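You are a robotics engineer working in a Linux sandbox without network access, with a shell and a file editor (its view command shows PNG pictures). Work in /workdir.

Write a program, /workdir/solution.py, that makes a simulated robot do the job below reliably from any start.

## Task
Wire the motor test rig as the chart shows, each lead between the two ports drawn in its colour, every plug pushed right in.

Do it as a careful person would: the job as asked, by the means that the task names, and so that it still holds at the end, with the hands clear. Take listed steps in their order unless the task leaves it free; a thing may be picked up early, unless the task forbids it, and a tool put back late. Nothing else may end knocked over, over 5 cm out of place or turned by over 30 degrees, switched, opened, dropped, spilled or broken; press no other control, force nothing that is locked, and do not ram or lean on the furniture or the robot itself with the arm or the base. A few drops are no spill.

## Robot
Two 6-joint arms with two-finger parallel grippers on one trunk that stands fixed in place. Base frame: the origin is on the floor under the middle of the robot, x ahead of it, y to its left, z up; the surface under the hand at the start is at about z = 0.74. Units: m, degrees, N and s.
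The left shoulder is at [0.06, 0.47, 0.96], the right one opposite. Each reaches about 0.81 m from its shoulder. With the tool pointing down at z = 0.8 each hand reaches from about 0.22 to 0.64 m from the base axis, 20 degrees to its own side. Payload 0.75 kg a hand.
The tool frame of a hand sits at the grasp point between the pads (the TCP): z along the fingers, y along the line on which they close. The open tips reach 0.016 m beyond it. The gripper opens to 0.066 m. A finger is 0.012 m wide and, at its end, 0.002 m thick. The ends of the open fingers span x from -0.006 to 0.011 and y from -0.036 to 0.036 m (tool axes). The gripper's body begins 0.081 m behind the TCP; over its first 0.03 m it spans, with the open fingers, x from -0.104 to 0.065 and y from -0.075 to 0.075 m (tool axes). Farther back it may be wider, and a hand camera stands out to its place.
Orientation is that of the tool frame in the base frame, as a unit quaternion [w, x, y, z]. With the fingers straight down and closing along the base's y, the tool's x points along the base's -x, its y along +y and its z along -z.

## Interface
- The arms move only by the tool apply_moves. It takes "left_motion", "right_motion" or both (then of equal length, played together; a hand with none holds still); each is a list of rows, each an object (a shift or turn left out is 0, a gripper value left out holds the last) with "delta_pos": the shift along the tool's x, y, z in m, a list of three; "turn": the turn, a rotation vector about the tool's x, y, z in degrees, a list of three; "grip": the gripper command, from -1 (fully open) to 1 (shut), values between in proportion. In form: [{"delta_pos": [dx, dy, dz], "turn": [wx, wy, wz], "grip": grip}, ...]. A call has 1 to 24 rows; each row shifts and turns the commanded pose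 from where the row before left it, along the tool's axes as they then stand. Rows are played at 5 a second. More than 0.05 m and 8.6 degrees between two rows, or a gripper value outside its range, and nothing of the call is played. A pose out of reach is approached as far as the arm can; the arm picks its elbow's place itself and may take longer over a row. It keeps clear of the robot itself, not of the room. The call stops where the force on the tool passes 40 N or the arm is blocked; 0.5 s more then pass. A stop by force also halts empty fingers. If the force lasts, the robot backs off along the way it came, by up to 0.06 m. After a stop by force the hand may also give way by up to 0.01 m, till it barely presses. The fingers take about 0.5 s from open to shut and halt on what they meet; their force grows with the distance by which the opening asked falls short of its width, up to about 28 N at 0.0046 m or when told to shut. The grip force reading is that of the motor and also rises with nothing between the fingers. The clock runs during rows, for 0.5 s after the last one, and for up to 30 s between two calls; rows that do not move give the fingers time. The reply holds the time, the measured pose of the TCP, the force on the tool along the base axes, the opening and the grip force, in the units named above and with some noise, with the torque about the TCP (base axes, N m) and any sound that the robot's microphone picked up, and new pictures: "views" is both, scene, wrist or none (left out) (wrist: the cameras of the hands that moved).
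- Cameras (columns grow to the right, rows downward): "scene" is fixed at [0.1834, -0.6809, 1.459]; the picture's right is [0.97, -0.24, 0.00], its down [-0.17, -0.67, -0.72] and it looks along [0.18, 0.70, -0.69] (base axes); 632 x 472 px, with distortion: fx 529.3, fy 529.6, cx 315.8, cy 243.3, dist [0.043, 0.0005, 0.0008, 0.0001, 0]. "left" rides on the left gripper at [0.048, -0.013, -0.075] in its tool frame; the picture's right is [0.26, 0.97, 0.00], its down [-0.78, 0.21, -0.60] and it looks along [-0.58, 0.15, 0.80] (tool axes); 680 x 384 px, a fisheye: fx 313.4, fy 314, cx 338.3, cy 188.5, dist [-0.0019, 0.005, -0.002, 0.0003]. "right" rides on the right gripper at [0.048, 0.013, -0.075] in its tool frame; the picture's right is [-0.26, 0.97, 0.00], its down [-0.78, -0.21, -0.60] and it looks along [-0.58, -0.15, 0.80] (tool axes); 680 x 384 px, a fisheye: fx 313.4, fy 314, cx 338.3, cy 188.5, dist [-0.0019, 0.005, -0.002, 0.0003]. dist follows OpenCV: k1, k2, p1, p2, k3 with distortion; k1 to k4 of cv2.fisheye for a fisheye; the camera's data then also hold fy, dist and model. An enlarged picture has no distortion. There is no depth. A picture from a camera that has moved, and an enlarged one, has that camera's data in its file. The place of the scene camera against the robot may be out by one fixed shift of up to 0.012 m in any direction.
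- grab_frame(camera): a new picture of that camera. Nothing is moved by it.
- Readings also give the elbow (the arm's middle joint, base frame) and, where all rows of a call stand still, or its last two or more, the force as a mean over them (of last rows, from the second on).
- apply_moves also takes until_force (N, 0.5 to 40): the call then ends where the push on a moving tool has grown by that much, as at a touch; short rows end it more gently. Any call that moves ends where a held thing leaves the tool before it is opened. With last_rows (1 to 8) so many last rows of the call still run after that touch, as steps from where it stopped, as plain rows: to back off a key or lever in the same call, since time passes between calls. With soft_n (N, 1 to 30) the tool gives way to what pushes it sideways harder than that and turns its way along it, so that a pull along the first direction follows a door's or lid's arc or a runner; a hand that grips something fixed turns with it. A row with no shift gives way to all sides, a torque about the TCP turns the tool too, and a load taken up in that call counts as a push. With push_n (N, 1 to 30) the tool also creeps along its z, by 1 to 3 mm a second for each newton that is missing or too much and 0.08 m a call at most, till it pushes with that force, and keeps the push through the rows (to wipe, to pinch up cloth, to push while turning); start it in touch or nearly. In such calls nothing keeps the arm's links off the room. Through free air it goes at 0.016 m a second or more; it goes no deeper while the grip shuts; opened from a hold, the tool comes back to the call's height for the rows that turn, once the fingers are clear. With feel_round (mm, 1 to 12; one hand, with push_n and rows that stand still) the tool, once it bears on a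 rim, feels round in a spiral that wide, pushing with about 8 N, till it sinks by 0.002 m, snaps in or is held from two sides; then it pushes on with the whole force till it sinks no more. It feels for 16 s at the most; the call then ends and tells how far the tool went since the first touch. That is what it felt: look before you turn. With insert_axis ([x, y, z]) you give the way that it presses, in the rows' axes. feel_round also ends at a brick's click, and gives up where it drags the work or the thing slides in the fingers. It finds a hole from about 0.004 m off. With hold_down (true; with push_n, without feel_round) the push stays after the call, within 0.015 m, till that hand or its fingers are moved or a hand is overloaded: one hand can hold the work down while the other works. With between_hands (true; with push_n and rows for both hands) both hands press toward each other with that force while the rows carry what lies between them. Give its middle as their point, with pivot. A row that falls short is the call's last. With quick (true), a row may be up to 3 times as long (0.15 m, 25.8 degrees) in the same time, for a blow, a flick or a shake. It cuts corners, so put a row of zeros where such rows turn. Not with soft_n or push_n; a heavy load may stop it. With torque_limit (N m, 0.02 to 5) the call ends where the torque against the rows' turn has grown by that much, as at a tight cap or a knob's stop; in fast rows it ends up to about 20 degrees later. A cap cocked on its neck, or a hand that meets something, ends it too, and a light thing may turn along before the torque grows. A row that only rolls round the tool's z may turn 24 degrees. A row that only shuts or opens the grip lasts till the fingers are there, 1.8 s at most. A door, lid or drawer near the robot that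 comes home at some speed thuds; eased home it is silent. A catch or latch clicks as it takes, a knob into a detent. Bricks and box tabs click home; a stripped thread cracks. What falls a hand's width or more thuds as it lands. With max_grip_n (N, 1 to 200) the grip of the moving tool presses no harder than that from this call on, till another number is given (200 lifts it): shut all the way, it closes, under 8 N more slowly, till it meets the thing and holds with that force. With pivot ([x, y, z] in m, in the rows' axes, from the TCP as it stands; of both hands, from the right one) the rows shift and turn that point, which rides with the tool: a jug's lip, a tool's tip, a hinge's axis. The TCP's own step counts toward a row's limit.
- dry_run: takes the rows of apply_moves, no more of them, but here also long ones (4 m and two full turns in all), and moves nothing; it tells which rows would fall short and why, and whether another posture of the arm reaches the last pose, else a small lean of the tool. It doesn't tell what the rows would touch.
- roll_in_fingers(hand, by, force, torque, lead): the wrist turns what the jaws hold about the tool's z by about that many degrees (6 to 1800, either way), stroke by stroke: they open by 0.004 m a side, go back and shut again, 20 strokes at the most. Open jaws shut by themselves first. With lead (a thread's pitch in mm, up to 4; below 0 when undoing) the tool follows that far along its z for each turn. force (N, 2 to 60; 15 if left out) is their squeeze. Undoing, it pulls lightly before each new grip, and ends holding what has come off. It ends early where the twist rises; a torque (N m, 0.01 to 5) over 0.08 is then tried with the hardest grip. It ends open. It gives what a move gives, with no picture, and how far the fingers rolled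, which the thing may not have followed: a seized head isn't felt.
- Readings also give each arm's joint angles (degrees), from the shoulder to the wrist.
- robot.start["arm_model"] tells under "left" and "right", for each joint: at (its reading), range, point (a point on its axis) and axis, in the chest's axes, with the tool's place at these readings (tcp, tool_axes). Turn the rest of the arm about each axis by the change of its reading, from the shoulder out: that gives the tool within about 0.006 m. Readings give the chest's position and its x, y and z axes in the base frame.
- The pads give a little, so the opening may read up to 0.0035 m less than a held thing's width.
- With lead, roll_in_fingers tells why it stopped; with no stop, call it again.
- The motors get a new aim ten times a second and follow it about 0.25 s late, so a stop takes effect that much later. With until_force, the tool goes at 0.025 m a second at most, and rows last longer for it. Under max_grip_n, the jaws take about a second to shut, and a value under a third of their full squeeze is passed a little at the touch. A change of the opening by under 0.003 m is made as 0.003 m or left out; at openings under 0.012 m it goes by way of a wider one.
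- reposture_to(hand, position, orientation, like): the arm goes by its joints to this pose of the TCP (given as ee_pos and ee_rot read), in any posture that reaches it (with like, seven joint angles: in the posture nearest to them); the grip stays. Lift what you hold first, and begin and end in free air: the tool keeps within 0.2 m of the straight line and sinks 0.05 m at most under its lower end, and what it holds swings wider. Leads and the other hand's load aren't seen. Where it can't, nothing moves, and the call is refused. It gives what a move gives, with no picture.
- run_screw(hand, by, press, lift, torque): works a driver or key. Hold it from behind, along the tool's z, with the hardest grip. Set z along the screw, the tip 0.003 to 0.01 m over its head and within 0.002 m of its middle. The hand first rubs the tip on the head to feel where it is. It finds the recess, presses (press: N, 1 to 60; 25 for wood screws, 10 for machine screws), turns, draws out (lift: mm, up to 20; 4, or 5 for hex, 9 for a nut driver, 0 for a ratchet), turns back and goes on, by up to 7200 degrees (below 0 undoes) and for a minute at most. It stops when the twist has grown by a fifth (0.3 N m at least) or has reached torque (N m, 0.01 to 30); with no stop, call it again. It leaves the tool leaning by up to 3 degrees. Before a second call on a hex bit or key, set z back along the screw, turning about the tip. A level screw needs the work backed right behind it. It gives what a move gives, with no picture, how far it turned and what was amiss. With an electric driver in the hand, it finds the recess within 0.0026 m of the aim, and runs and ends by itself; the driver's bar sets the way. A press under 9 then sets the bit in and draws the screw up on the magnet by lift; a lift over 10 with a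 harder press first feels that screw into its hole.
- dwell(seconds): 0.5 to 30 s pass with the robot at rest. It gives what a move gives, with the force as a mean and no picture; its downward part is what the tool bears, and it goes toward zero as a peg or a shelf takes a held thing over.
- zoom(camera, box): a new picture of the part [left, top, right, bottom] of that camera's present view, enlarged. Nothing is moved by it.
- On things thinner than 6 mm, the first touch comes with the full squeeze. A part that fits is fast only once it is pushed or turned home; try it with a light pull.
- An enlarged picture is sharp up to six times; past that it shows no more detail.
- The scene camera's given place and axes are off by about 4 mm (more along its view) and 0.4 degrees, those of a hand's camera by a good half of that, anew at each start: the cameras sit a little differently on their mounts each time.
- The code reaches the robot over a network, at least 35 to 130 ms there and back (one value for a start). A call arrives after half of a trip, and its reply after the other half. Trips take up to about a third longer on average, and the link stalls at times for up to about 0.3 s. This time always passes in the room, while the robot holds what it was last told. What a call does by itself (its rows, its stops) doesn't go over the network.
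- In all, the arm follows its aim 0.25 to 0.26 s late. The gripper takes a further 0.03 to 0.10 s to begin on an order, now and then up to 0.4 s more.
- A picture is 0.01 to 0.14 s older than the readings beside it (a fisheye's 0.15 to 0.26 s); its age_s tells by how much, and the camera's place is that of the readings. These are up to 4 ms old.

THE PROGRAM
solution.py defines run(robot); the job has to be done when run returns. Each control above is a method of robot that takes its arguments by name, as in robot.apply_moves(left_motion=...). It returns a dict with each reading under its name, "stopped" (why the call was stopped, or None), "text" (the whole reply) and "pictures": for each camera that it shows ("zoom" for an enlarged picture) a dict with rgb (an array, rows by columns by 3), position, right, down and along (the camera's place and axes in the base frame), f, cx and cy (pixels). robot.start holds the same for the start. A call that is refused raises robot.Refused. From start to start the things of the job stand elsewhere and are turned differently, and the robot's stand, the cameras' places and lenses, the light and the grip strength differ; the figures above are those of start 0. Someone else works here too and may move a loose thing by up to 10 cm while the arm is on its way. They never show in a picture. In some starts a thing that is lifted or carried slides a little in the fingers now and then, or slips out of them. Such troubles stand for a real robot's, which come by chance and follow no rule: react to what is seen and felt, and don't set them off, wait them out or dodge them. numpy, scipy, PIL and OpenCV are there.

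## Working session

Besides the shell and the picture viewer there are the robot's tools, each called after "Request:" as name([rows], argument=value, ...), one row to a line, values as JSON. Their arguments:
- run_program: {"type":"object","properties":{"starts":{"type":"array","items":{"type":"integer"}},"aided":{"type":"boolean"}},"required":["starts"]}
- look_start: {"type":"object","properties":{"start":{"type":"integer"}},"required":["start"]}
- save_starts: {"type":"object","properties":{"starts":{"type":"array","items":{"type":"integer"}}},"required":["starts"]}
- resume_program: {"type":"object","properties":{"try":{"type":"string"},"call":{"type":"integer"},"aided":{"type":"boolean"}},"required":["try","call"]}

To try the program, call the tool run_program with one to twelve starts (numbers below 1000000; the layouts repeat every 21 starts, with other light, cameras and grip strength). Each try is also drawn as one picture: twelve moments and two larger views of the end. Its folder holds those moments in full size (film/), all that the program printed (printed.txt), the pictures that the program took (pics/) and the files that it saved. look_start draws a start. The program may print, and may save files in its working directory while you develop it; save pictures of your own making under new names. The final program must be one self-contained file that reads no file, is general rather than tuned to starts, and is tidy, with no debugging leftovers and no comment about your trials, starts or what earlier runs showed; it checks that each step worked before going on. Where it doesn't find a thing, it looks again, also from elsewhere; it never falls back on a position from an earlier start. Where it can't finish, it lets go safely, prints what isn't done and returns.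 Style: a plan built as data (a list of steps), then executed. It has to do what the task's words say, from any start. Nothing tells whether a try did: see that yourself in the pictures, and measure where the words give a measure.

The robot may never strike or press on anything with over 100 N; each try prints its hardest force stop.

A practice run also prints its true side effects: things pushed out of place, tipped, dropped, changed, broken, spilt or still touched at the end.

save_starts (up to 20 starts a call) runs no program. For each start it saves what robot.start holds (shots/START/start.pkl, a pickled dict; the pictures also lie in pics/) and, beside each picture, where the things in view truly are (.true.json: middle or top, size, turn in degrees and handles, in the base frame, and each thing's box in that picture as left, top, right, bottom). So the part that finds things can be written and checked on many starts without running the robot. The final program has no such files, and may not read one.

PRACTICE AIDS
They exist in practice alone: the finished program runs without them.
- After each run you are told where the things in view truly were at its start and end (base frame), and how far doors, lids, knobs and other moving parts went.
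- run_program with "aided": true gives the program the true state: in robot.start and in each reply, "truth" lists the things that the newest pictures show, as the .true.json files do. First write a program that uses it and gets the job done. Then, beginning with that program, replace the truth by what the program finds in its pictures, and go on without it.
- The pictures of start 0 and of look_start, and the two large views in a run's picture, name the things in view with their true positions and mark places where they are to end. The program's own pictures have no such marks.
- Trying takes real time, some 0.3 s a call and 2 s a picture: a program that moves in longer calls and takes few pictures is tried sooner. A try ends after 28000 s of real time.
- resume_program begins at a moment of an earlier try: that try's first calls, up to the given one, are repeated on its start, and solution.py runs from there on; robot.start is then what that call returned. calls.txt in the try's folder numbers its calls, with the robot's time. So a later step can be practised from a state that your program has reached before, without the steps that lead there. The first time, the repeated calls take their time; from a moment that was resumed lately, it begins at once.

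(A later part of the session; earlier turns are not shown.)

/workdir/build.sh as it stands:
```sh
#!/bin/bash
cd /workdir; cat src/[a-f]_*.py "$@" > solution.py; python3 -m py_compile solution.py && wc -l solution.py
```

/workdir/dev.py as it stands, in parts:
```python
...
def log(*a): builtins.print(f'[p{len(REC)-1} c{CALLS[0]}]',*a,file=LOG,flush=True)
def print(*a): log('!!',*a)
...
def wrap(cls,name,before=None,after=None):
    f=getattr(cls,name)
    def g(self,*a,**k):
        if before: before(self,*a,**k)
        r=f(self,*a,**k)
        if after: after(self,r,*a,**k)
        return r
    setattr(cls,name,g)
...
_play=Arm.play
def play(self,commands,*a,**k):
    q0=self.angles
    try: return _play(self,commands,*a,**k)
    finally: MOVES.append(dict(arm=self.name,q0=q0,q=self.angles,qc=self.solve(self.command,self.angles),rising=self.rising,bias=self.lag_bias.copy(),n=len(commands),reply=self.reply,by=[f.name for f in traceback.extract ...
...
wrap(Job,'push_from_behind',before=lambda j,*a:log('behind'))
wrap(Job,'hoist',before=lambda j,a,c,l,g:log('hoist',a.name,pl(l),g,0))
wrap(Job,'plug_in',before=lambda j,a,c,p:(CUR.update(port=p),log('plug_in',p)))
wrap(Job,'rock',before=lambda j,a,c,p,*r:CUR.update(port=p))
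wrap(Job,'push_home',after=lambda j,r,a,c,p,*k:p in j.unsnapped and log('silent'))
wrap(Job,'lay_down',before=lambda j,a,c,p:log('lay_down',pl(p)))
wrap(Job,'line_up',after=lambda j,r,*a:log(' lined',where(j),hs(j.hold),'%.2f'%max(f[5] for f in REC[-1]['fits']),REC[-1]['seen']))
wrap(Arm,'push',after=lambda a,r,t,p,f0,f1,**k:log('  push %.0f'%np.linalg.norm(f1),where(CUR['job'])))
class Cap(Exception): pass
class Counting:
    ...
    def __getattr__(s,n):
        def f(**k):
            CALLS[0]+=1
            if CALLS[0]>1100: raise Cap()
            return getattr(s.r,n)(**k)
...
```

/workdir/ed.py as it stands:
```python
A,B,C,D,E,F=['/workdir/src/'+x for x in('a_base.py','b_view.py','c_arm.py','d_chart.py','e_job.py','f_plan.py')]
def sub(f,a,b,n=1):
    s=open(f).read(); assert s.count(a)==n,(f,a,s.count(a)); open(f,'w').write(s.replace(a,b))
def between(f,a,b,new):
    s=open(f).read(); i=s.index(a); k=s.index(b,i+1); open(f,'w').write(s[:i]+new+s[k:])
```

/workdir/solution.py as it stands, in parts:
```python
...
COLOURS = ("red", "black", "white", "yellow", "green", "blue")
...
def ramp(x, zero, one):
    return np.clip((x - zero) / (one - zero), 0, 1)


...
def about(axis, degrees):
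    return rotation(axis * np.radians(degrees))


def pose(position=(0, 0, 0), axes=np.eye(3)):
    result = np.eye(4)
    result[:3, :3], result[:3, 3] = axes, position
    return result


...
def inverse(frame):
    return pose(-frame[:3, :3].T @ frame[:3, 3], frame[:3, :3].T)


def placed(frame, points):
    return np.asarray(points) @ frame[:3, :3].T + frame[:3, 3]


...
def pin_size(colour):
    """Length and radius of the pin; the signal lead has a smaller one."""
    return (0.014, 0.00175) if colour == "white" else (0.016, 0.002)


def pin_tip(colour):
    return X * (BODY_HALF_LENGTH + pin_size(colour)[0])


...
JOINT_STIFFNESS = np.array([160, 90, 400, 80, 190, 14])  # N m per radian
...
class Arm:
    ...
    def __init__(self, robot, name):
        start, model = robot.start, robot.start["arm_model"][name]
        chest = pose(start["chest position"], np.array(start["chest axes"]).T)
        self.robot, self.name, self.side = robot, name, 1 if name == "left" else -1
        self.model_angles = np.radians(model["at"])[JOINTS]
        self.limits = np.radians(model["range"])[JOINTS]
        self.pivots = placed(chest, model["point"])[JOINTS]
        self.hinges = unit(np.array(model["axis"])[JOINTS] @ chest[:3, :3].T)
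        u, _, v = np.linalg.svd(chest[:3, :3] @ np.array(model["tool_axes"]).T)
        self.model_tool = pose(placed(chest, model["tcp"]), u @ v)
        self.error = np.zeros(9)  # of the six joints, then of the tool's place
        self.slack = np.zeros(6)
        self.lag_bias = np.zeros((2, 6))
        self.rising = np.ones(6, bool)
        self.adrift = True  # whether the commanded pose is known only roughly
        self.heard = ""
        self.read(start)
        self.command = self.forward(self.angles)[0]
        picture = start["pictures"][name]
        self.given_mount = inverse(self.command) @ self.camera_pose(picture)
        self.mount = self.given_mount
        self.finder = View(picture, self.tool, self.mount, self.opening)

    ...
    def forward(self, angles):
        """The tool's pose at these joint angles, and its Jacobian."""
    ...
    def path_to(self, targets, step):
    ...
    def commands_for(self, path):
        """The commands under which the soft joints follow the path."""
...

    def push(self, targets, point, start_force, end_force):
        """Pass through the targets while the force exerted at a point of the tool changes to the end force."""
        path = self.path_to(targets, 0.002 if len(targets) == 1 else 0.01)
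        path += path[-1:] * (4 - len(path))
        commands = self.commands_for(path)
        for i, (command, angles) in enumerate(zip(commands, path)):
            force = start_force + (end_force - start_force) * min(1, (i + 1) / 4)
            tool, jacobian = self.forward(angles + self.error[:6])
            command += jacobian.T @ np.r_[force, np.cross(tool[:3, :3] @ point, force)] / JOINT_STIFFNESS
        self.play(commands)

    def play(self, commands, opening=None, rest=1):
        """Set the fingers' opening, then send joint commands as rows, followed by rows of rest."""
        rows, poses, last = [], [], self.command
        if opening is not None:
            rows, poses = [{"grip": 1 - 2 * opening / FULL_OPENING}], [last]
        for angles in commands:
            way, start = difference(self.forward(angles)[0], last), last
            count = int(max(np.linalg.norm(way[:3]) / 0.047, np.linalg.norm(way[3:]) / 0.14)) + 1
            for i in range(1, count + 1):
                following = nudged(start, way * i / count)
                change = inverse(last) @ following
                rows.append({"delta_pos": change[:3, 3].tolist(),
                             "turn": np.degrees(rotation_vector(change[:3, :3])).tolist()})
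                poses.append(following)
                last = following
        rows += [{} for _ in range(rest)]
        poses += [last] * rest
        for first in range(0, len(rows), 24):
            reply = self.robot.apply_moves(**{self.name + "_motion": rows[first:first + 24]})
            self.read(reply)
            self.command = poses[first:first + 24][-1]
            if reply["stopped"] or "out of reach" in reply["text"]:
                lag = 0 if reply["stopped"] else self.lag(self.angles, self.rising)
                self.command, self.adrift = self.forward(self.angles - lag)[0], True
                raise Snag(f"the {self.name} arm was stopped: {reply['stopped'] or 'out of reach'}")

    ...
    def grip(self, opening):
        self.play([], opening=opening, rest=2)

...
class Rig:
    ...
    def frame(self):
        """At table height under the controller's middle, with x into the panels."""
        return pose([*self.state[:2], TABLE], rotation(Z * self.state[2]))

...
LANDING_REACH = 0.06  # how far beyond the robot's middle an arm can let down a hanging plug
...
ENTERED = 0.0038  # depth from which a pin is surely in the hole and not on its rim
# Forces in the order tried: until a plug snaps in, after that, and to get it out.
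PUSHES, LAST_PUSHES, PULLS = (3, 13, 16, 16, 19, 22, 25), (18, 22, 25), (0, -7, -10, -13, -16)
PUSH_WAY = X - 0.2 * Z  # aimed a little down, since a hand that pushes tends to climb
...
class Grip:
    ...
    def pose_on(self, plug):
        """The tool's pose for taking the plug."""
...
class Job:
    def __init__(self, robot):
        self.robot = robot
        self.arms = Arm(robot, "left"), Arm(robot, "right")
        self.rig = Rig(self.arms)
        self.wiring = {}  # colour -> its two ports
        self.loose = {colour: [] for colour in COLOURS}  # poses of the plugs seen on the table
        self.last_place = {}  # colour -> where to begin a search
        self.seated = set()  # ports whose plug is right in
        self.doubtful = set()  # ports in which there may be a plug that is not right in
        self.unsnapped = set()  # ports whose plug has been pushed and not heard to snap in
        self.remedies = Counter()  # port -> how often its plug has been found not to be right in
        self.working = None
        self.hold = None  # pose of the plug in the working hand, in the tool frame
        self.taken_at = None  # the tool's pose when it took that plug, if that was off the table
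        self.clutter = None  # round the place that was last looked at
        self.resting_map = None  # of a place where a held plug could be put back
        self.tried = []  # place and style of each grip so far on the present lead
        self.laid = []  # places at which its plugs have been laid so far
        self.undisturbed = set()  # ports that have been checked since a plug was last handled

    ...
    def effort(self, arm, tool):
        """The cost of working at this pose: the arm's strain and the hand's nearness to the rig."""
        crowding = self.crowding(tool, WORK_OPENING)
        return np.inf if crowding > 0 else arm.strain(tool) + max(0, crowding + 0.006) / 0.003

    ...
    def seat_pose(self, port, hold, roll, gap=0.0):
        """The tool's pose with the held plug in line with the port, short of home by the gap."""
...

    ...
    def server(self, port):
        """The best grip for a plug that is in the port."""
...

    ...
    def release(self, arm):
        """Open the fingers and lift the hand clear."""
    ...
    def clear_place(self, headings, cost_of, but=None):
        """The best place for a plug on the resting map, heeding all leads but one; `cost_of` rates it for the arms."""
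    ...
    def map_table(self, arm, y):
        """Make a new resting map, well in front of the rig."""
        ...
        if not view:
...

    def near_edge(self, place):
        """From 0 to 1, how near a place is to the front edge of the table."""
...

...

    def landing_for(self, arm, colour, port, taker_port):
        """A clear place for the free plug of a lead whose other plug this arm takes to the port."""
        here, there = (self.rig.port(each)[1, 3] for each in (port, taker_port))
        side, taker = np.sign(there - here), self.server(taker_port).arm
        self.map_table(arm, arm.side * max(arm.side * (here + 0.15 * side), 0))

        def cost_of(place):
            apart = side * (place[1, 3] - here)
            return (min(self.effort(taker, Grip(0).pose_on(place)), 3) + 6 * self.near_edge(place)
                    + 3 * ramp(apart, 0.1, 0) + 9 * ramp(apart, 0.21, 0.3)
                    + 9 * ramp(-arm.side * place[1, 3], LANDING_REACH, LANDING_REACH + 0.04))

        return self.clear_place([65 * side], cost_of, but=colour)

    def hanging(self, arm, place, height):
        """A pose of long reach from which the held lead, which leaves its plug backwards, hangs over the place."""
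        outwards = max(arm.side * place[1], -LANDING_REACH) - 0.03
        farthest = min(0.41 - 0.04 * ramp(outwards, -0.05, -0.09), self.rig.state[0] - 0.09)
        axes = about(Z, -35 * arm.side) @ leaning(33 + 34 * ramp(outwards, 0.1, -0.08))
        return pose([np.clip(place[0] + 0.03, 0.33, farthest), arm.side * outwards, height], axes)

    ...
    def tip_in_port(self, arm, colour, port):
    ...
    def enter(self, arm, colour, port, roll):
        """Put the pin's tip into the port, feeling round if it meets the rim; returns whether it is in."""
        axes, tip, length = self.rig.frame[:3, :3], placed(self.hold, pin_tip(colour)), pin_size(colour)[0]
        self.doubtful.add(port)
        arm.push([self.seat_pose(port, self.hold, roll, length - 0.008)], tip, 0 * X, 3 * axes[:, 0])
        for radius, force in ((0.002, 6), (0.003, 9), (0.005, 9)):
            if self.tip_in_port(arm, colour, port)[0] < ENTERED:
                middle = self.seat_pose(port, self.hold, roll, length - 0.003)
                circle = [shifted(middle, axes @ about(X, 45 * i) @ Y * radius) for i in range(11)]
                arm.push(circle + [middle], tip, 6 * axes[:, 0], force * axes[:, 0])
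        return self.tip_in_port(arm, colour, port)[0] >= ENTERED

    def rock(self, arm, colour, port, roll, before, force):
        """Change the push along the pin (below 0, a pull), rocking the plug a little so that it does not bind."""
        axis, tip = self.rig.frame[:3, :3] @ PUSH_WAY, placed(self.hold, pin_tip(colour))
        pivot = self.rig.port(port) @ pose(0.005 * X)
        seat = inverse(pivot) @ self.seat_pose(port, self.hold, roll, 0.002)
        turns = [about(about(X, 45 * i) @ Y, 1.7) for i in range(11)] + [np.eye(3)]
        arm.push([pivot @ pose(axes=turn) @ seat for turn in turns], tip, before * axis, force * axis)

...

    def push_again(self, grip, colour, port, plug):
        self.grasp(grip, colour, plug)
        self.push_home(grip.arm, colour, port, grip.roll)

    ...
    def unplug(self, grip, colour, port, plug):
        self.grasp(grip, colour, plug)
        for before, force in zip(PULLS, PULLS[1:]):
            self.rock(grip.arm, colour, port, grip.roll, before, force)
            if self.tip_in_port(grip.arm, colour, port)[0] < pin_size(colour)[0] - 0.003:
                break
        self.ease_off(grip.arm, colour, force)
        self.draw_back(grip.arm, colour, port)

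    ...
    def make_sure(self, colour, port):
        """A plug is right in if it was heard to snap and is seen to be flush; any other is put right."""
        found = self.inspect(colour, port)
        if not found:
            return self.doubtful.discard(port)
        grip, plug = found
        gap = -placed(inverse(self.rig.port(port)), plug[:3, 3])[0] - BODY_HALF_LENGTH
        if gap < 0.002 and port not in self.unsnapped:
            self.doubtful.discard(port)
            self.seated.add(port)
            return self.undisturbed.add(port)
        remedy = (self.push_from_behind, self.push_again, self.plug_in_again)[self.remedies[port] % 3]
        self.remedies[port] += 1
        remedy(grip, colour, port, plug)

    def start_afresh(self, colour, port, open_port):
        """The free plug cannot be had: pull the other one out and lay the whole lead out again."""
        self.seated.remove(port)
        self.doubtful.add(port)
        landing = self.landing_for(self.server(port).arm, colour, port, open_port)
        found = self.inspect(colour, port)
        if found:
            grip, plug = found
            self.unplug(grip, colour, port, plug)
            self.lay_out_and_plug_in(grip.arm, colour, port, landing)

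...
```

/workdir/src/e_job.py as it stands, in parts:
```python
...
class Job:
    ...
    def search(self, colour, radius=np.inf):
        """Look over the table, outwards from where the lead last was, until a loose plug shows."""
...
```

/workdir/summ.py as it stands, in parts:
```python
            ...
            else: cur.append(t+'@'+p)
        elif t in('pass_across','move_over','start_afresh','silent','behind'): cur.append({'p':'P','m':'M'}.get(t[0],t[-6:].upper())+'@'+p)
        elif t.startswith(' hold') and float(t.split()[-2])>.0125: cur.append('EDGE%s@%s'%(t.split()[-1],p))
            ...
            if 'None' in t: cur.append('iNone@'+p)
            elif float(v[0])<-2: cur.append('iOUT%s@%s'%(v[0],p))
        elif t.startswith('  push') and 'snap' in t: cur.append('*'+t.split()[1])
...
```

View /workdir/v/a.png

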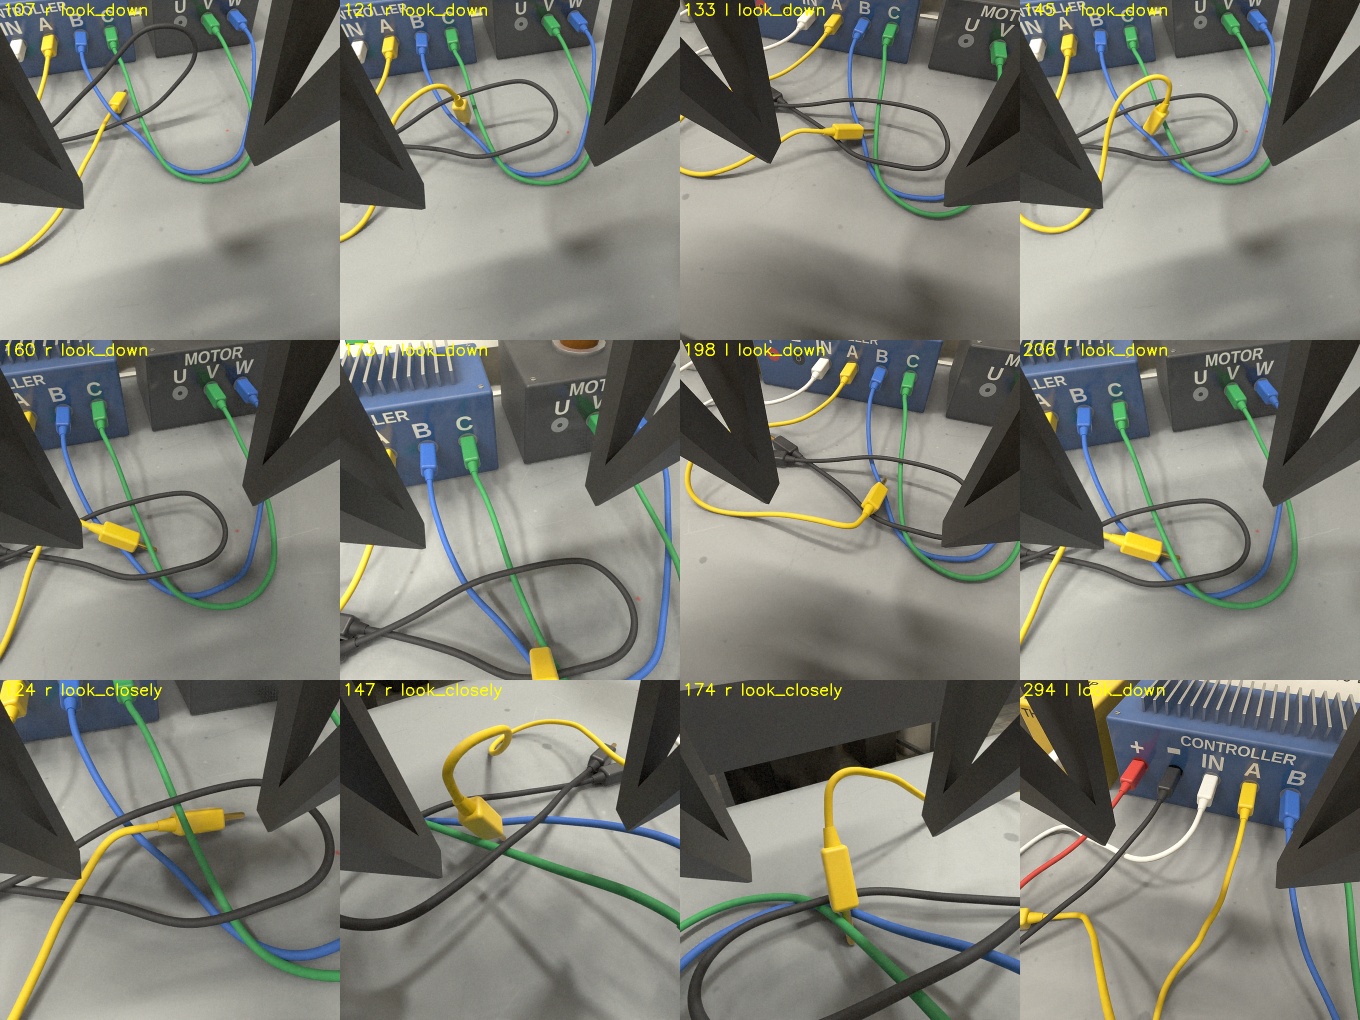

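```bash
cd /workdir; cat > gapstat.py <<'EOF'
import sys,re,glob,numpy as np
g=[]
for run in sys.argv[1:]:
  for f in sorted(glob.glob(f'runs/{run}*/log.txt')):
    last={};first={};col=None
    for l in open(f):
        if '=== wire' in l: col=l.split()[-1]
        m=re.search(r'inspect \[\s*(\S+).*\] (\S+) port (\d+)',l)
        if m:
            v=float(m[1]); g.append(v)
            if -3<v<-.7: print(f.split('/')[1],l.split(']')[0],col,'port',m[3],v,m[2],'prev',last.get(m[3]))
            last[m[3]]=v
g=np.array(g); print(np.histogram(g,np.arange(-3,2.1,.25)))
EOF
python3 gapstat.py 019 020 021 025; grep -n "def pin_size" -A12 src/b_view.py; grep -n "class Clutter" -A60 src/b_view.py
```

```text
019_start42 [p147 c478 yellow port 9 -1.1 0.72 prev 0.1
019_start42 [p150 c484 green port 10 -0.8 0.74 prev -0.0
019_start43 [p30 c83 black port 4 -1.4 0.72 prev None
019_start43 [p140 c478 black port 4 -1.6 0.62 prev -1.4
019_start44 [p147 c473 yellow port 9 -1.1 0.73 prev -0.2
019_start46 [p179 c645 black port 1 -1.5 0.72 prev -0.3
019_start49 [p159 c539 red port 3 -2.0 0.65 prev None
019_start49 [p189 c641 red port 3 -2.1 0.66 prev -2.0
020_start49 [p200 c652 white port 5 -2.7 0.76 prev -0.5
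020_start49 [p221 c743 green port 10 -1.1 0.71 prev 0.0
020_start49 [p226 c754 white port 5 -0.9 0.76 prev -0.1
020_start52 [p130 c422 blue port 11 -0.8 0.77 prev 0.1
020_start54 [p149 c513 blue port 11 -1.4 0.72 prev None
020_start60 [p162 c543 blue port 11 -1.4 0.75 prev -0.0
021_start49 [p59 c198 white port 2 -1.4 0.66 prev None
021_start49 [p159 c543 white port 2 -1.5 0.74 prev -1.4
021_start55 [p139 c480 black port 1 -2.7 0.73 prev -4.8
021_start60 [p139 c455 blue port 11 -1.5 0.76 prev 0.1
021_start60 [p141 c459 green port 10 -1.0 0.73 prev -0.1
021_start63 [p156 c508 blue port 11 -0.8 0.76 prev 0.1
021_start64 [p79 c254 yellow port 6 -0.8 0.69 prev None
021_start64 [p146 c472 yellow port 6 -0.8 0.71 prev -0.8
021_start65 [p137 c441 green port 10 -0.9 0.73 prev 0.2
025_start74 [p141 c467 blue port 7 -0.8 0.72 prev None
025_start77 [p144 c465 blue port 11 -0.8 0.74 prev 0.6
025_start78 [p72 c228 green port 8 -1.6 0.71 prev None
025_start79 [p56 c167 green port 8 -2.1 0.72 prev None
025_start79 [p136 c437 white port 2 -1.9 0.76 prev 0.2
025_start79 [p137 c440 white port 5 -1.2 0.77 prev 0.3
025_start82 [p29 c82 black port 1 -0.8 0.68 prev None
(array([  0,   2,   0,   2,   2,   2,   7,   4,  11,  22,  86, 132, 411,
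       260, 138,  19,  29,   5,  14,  15]), array([-3.  , -2.75, -2.5 , -2.25, -2.  , -1.75, -1.5 , -1.25, -1.  ,
       -0.75, -0.5 , -0.25,  0.  ,  0.25,  0.5 ,  0.75,  1.  ,  1.25,
        1.5 ,  1.75,  2.  ]))
150:def pin_size(colour):
151-    """Length and radius of the pin; the signal lead has a smaller one."""
152-    return (0.014, 0.00175) if colour == "white" else (0.016, 0.002)
153-
154-
155-def pin_tip(colour):
156-    return X * (BODY_HALF_LENGTH + pin_size(colour)[0])
157-
158-
159-def plug_solids(eye, plug, colour, step):
160-    """Silhouettes of the body, pin, sleeve and start of the cord."""
161-    length, radius = pin_size(colour)
162-    half = np.array([BODY_HALF_LENGTH, BODY_HALF_WIDTH, BODY_HALF_WIDTH]) - BODY_ROUNDING
324:class Clutter:
325-    """Maps of the cords and plugs of each colour that lie on the table round a point."""
326-    REACH, CELL = 0.16, 0.001
327-    UNSEEN = 0.15  # how covered a place counts that the picture does not show
328-
329-    def __init__(self, view, centre):
330-        self.middle = np.array(centre[:2])
331-        self.count = round(2 * self.REACH / self.CELL) + 1
332-        spots = grid(X, Y, self.REACH, self.REACH, self.CELL) + [*self.middle, TABLE + 0.002]
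333-        spots = spots.reshape(self.count, self.count, 3)
334-        seen = view.shows(spots, 0.02)
335-        self.maps = {}
336-        for colour in COLOURS:
337-            cue = view.sample(spots, view.cue(colour))
338-            if colour in ("white", "black"):
339-                disc = cv2.getStructuringElement(cv2.MORPH_ELLIPSE, (19, 19))
340-                ridge = cv2.morphologyEx(np.where(seen, cue, 9).astype(np.float32), cv2.MORPH_TOPHAT, disc)
341-                usual = cv2.medianBlur(np.clip(128 + 25 * cue, 0, 255).astype(np.uint8), 41) / 25 - 128 / 25
342-                cue = 0.55 * np.minimum(ridge, cue - usual) * view.sample(spots, view.cue("plain"))
343-            things = cv2.morphologyEx((cue > 0.5).astype(np.uint8), cv2.MORPH_OPEN, np.ones((2, 2)))
344-            self.maps[colour] = np.where(seen, things, self.UNSEEN)
345-
346-    def share(self, plug, along, across, but=None):
347-        """The share of two strips, left and right of a plug's axis, that is covered by any colour but one."""
348-        strip = grid(X, Y, np.ptp(along) / 2, np.ptp(across) / 2, 0.0015) + [np.mean(along), np.mean(across), 0]
349-        points = placed(plug, np.r_[strip, strip * [1, -1, 1]])
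350-        cells = ((points[:, :2] - self.middle + self.REACH) / self.CELL).round().astype(int)
351-        columns, rows = np.clip(cells, 0, self.count - 1).T
352-        return np.max([self.maps[colour][rows, columns] for colour in COLOURS if colour != but], 0).mean()
353-
354-    def round_plug(self, place, but):
355-        """How much would be in the way of a plug laid at about that place and of fingers beside it."""
356-        return self.share(place, (-0.02, 0.024), (0, 0.021), but) + self.share(place, (-0.036, 0.04), (0, 0.039), but)
357-
358-
359-# ---------------------------------------------------------------- port rings
360-
361-def ring_candidates(view):
362-    """Ring-like patches on upright planes ahead: (score, direction, box colour, is it red)."""
363-    radius = np.hypot(*np.mgrid[-14:15, -14:15])
364-    bands = [((radius >= a) & (radius <= b)).astype(np.float32) for a, b in ((0, 1.5), (4, 6.6), (9.8, 11.5))]
365-    y, z = np.meshgrid(np.arange(0.6, -0.45, -0.001), np.arange(0.86, 0.71, -0.001))
366-    found = []
367-    for x in (0.44, 0.47, 0.5, 0.535, 0.57, 0.61):
368-        points = np.stack([0 * y + x, y, z], -1)
369-        colours = view.sample(points, view.lab)
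370-        hole, ring, panel = (cv2.filter2D(colours, -1, band / band.sum()) for band in bands)
371-        unevenness = sum(cv2.filter2D((colours ** 2).sum(-1), -1, band / band.sum()) - (mean ** 2).sum(-1)
372-                         for band, mean in zip(bands[1:], (ring, panel)))
373-        holed = np.maximum(ramp((ring - hole)[..., 0] / (ring[..., 0] + 5), 0, 0.15), (panel - ring)[..., 0] > 5)
374-        score = np.linalg.norm(ring - panel, axis=-1) / np.sqrt(np.maximum(unevenness, 0) + 6) * holed
375-        score *= view.shows(points) & (unit(points - view.eye)[..., 0] > 0.4)
376-        for i, j in np.argwhere((score == cv2.dilate(score, np.ones((9, 9)))) & (score > 2.8)):
377-            light, _, yellowness = panel[i, j]
378-            box = "blue" if yellowness < -10 else "yellow" if yellowness > 30 else "white" if light > 50 else "dark"
379-            found.append((score[i, j], unit(points[i, j] - view.eye), box, ring[i, j, 1] > 20))
380-    distinct = []
381-    for candidate in sorted(found, key=lambda candidate: -candidate[0]):
382-        if all(np.linalg.norm(candidate[1] - other[1]) > 0.025 for other in distinct):
383-            distinct.append(candidate)
384-    return distinct[:18]
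```

```bash
cd /workdir; cp -r src src_025; cat > e24.py <<'EOF'
from ed import *
sub(E,"PUSHES, LAST_PUSHES, PULLS = (3, 13, 16, 16, 19, 22, 25), (18, 22, 25), (0, -7, -10, -13, -16)",
      "PUSHES, LAST_PUSHES, PULLS = (13, 16, 16, 19, 22, 25), (18, 22, 25), (-7, -10, -13, -16)")
sub(E,"# Forces in the order tried:","FLUSH, CATCH = 0.0007, 0.0025  # gaps to the panel: up to which a plug is home, from which it has to snap in anew\n# Forces in the order tried:")
sub(E,"""        self.unsnapped = set()  # ports whose plug has been pushed and not heard to snap in
""","""        self.snapped = set()  # ports whose plug has been heard to snap in
""")
sub(E,"""        self.working = None
""","""        self.fresh_starts = Counter()  # colour -> how often its first plug has been pulled out again
        self.working = None
""")
between(E,"    def landing_for(","    def hanging(",'''    def landing_for(self, arm, colour, port, taker_port):
        """A clear place for the free plug of a lead whose other plug this arm takes to the port.

        It is on the side of the taker's port, and changes sides each time the lead is laid out afresh.
        """
        here, there = (self.rig.port(each)[1, 3] for each in (port, taker_port))
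        side, taker = np.sign(there - here) * (-1) ** self.fresh_starts[colour], self.server(taker_port).arm
        middle = self.rig.state[1]
        self.map_table(arm, arm.side * max(arm.side * np.clip(here + 0.15 * side, middle - 0.38, middle + 0.38), 0))

        def cost_of(place):
            apart = side * (place[1, 3] - here)
            return (min(self.effort(taker, Grip(0).pose_on(place)), 3) + 6 * self.near_edge(place)
                    + 3 * ramp(apart, 0.1, 0) + 9 * ramp(apart, 0.21, 0.3)
                    + 9 * ramp(abs(place[1, 3] - middle), 0.4, 0.44)
                    + 9 * ramp(-arm.side * place[1, 3], LANDING_REACH, LANDING_REACH + 0.04))

        return self.clear_place([65 * side], cost_of, but=colour)

''')
sub(E,"""        self.doubtful.add(port)
        arm.push([self.seat_pose""","""        self.doubtful.add(port)
        self.snapped.discard(port)
        arm.push([self.seat_pose""")
between(E,"    def rock(","    def push_again(",'''    def rock(self, arm, colour, port, roll, force):
        """Change the push along the pin (below 0, a pull), rocking the plug a little so that it does not bind."""
        pivot = self.rig.port(port) @ pose(0.005 * X)
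        seat = inverse(pivot) @ self.seat_pose(port, self.hold, roll, 0.002)
        turns = [about(about(X, 45 * i) @ Y, 1.7) for i in range(11)] + [np.eye(3)]
        arm.heard = ""
        try:
            arm.push([pivot @ pose(axes=turn) @ seat for turn in turns], placed(self.hold, pin_tip(colour)),
                     force * self.rig.frame[:3, :3] @ PUSH_WAY)
        finally:
            if "snap" in arm.heard:
                self.snapped.add(port)

    def ease_off(self, arm, colour):
        arm.push([arm.tool], placed(self.hold, pin_tip(colour)), 0 * X)

    def push_home(self, arm, colour, port, roll):
        """Push until the plug snaps in, then on to its stop, and let go; it is checked by sight afterwards."""
        force = 0
        for firmer in PUSHES:
            if port not in self.snapped:
                force = firmer
                self.rock(arm, colour, port, roll, force)
        for firmer in LAST_PUSHES if port in self.snapped else ():
            self.rock(arm, colour, port, roll, max(force, firmer))
            if self.tip_in_port(arm, colour, port)[0] > pin_size(colour)[0] - 0.0002:
                break
        self.ease_off(arm, colour)
        self.release(arm)

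''')
sub(E,"tip, 0 * X, 3 * axes[:, 0])","tip, 3 * axes[:, 0])")
sub(E,"arm.push(circle + [middle], tip, 6 * axes[:, 0], force * axes[:, 0])","arm.push(circle + [middle], tip, force * axes[:, 0])")
sub(E,"""        for before, force in zip(PULLS, PULLS[1:]):
            self.rock(grip.arm, colour, port, grip.roll, before, force)
""","""        for force in PULLS:
            self.rock(grip.arm, colour, port, grip.roll, force)
""")
sub(E,"self.ease_off(grip.arm, colour, force)","self.ease_off(grip.arm, colour)")
between(E,"        if gap < 0.002 and port not in self.unsnapped:","    def start_afresh(",'''        if gap > CATCH:
            self.snapped.discard(port)
        if port in self.snapped and gap < FLUSH * min(1 + self.remedies[port] / 2, 2.5):
            self.doubtful.discard(port)
            self.seated.add(port)
            return self.undisturbed.add(port)
        remedy = (self.push_again, self.push_from_behind, self.plug_in_again)[self.remedies[port] % 3]
        self.remedies[port] += 1
        remedy(grip, colour, port, plug)

''')
sub(E,"""        self.doubtful.add(port)
        landing = self.landing_for(""","""        self.doubtful.add(port)
        self.fresh_starts[colour] += 1
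        landing = self.landing_for(""")
between(C,"    def push(","    def play(",'''    def push(self, targets, point, force):
        """Pass through the targets while the force exerted at a point of the tool changes to this one."""
        path = self.path_to(targets, 0.002 if len(targets) == 1 else 0.01)
        path += path[-1:] * (4 - len(path))
        commands, before = self.commands_for(path), self.pushing
        for i, (command, angles) in enumerate(zip(commands, path)):
            exerted = before + (force - before) * min(1, (i + 1) / 4)
            tool, jacobian = self.forward(angles + self.error[:6])
            command += jacobian.T @ np.r_[exerted, np.cross(tool[:3, :3] @ point, exerted)] / JOINT_STIFFNESS
        self.play(commands)
        self.pushing = force

''')
sub(C,"""        rows, poses, last = [], [], self.command
""","""        rows, poses, last = [], [], self.command
        self.pushing = 0 * X
""")
sub(C,"""        self.heard = ""
""","""        self.pushing = 0 * X  # the force that the present command is meant to exert
        self.heard = ""
""")
sub('dev.py',"p in j.unsnapped and","p not in j.snapped and")
sub('dev.py',"lambda a,r,t,p,f0,f1,**k:log('  push %.0f'%np.linalg.norm(f1)","lambda a,r,t,p,f1,**k:log('  push %.0f'%np.linalg.norm(f1[:2])")
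sub('dev.py',"wrap(Job,'hoist'","wrap(Job,'push_again',before=lambda j,*a:log('again'))\nwrap(Job,'hoist'")
sub('summ.py',"'silent','behind')","'silent','behind','again')")
sub('summ.py',"float(v[0])<-2","float(v[0])<-.7")
sub('dev.py',"CALLS[0]>1100","CALLS[0]>1300")
EOF
python3 e24.py; cat > dev_flip.py <<'EOF'

_ji=Job.__init__
def ji(self,robot):
    _ji(self,robot); self.fresh_starts.update(COLOURS)
Job.__init__=ji
EOF
./build.sh dev.py dev_flip.py; grep -n "unsnapped" solution.py
```

```text
1946 solution.py
```

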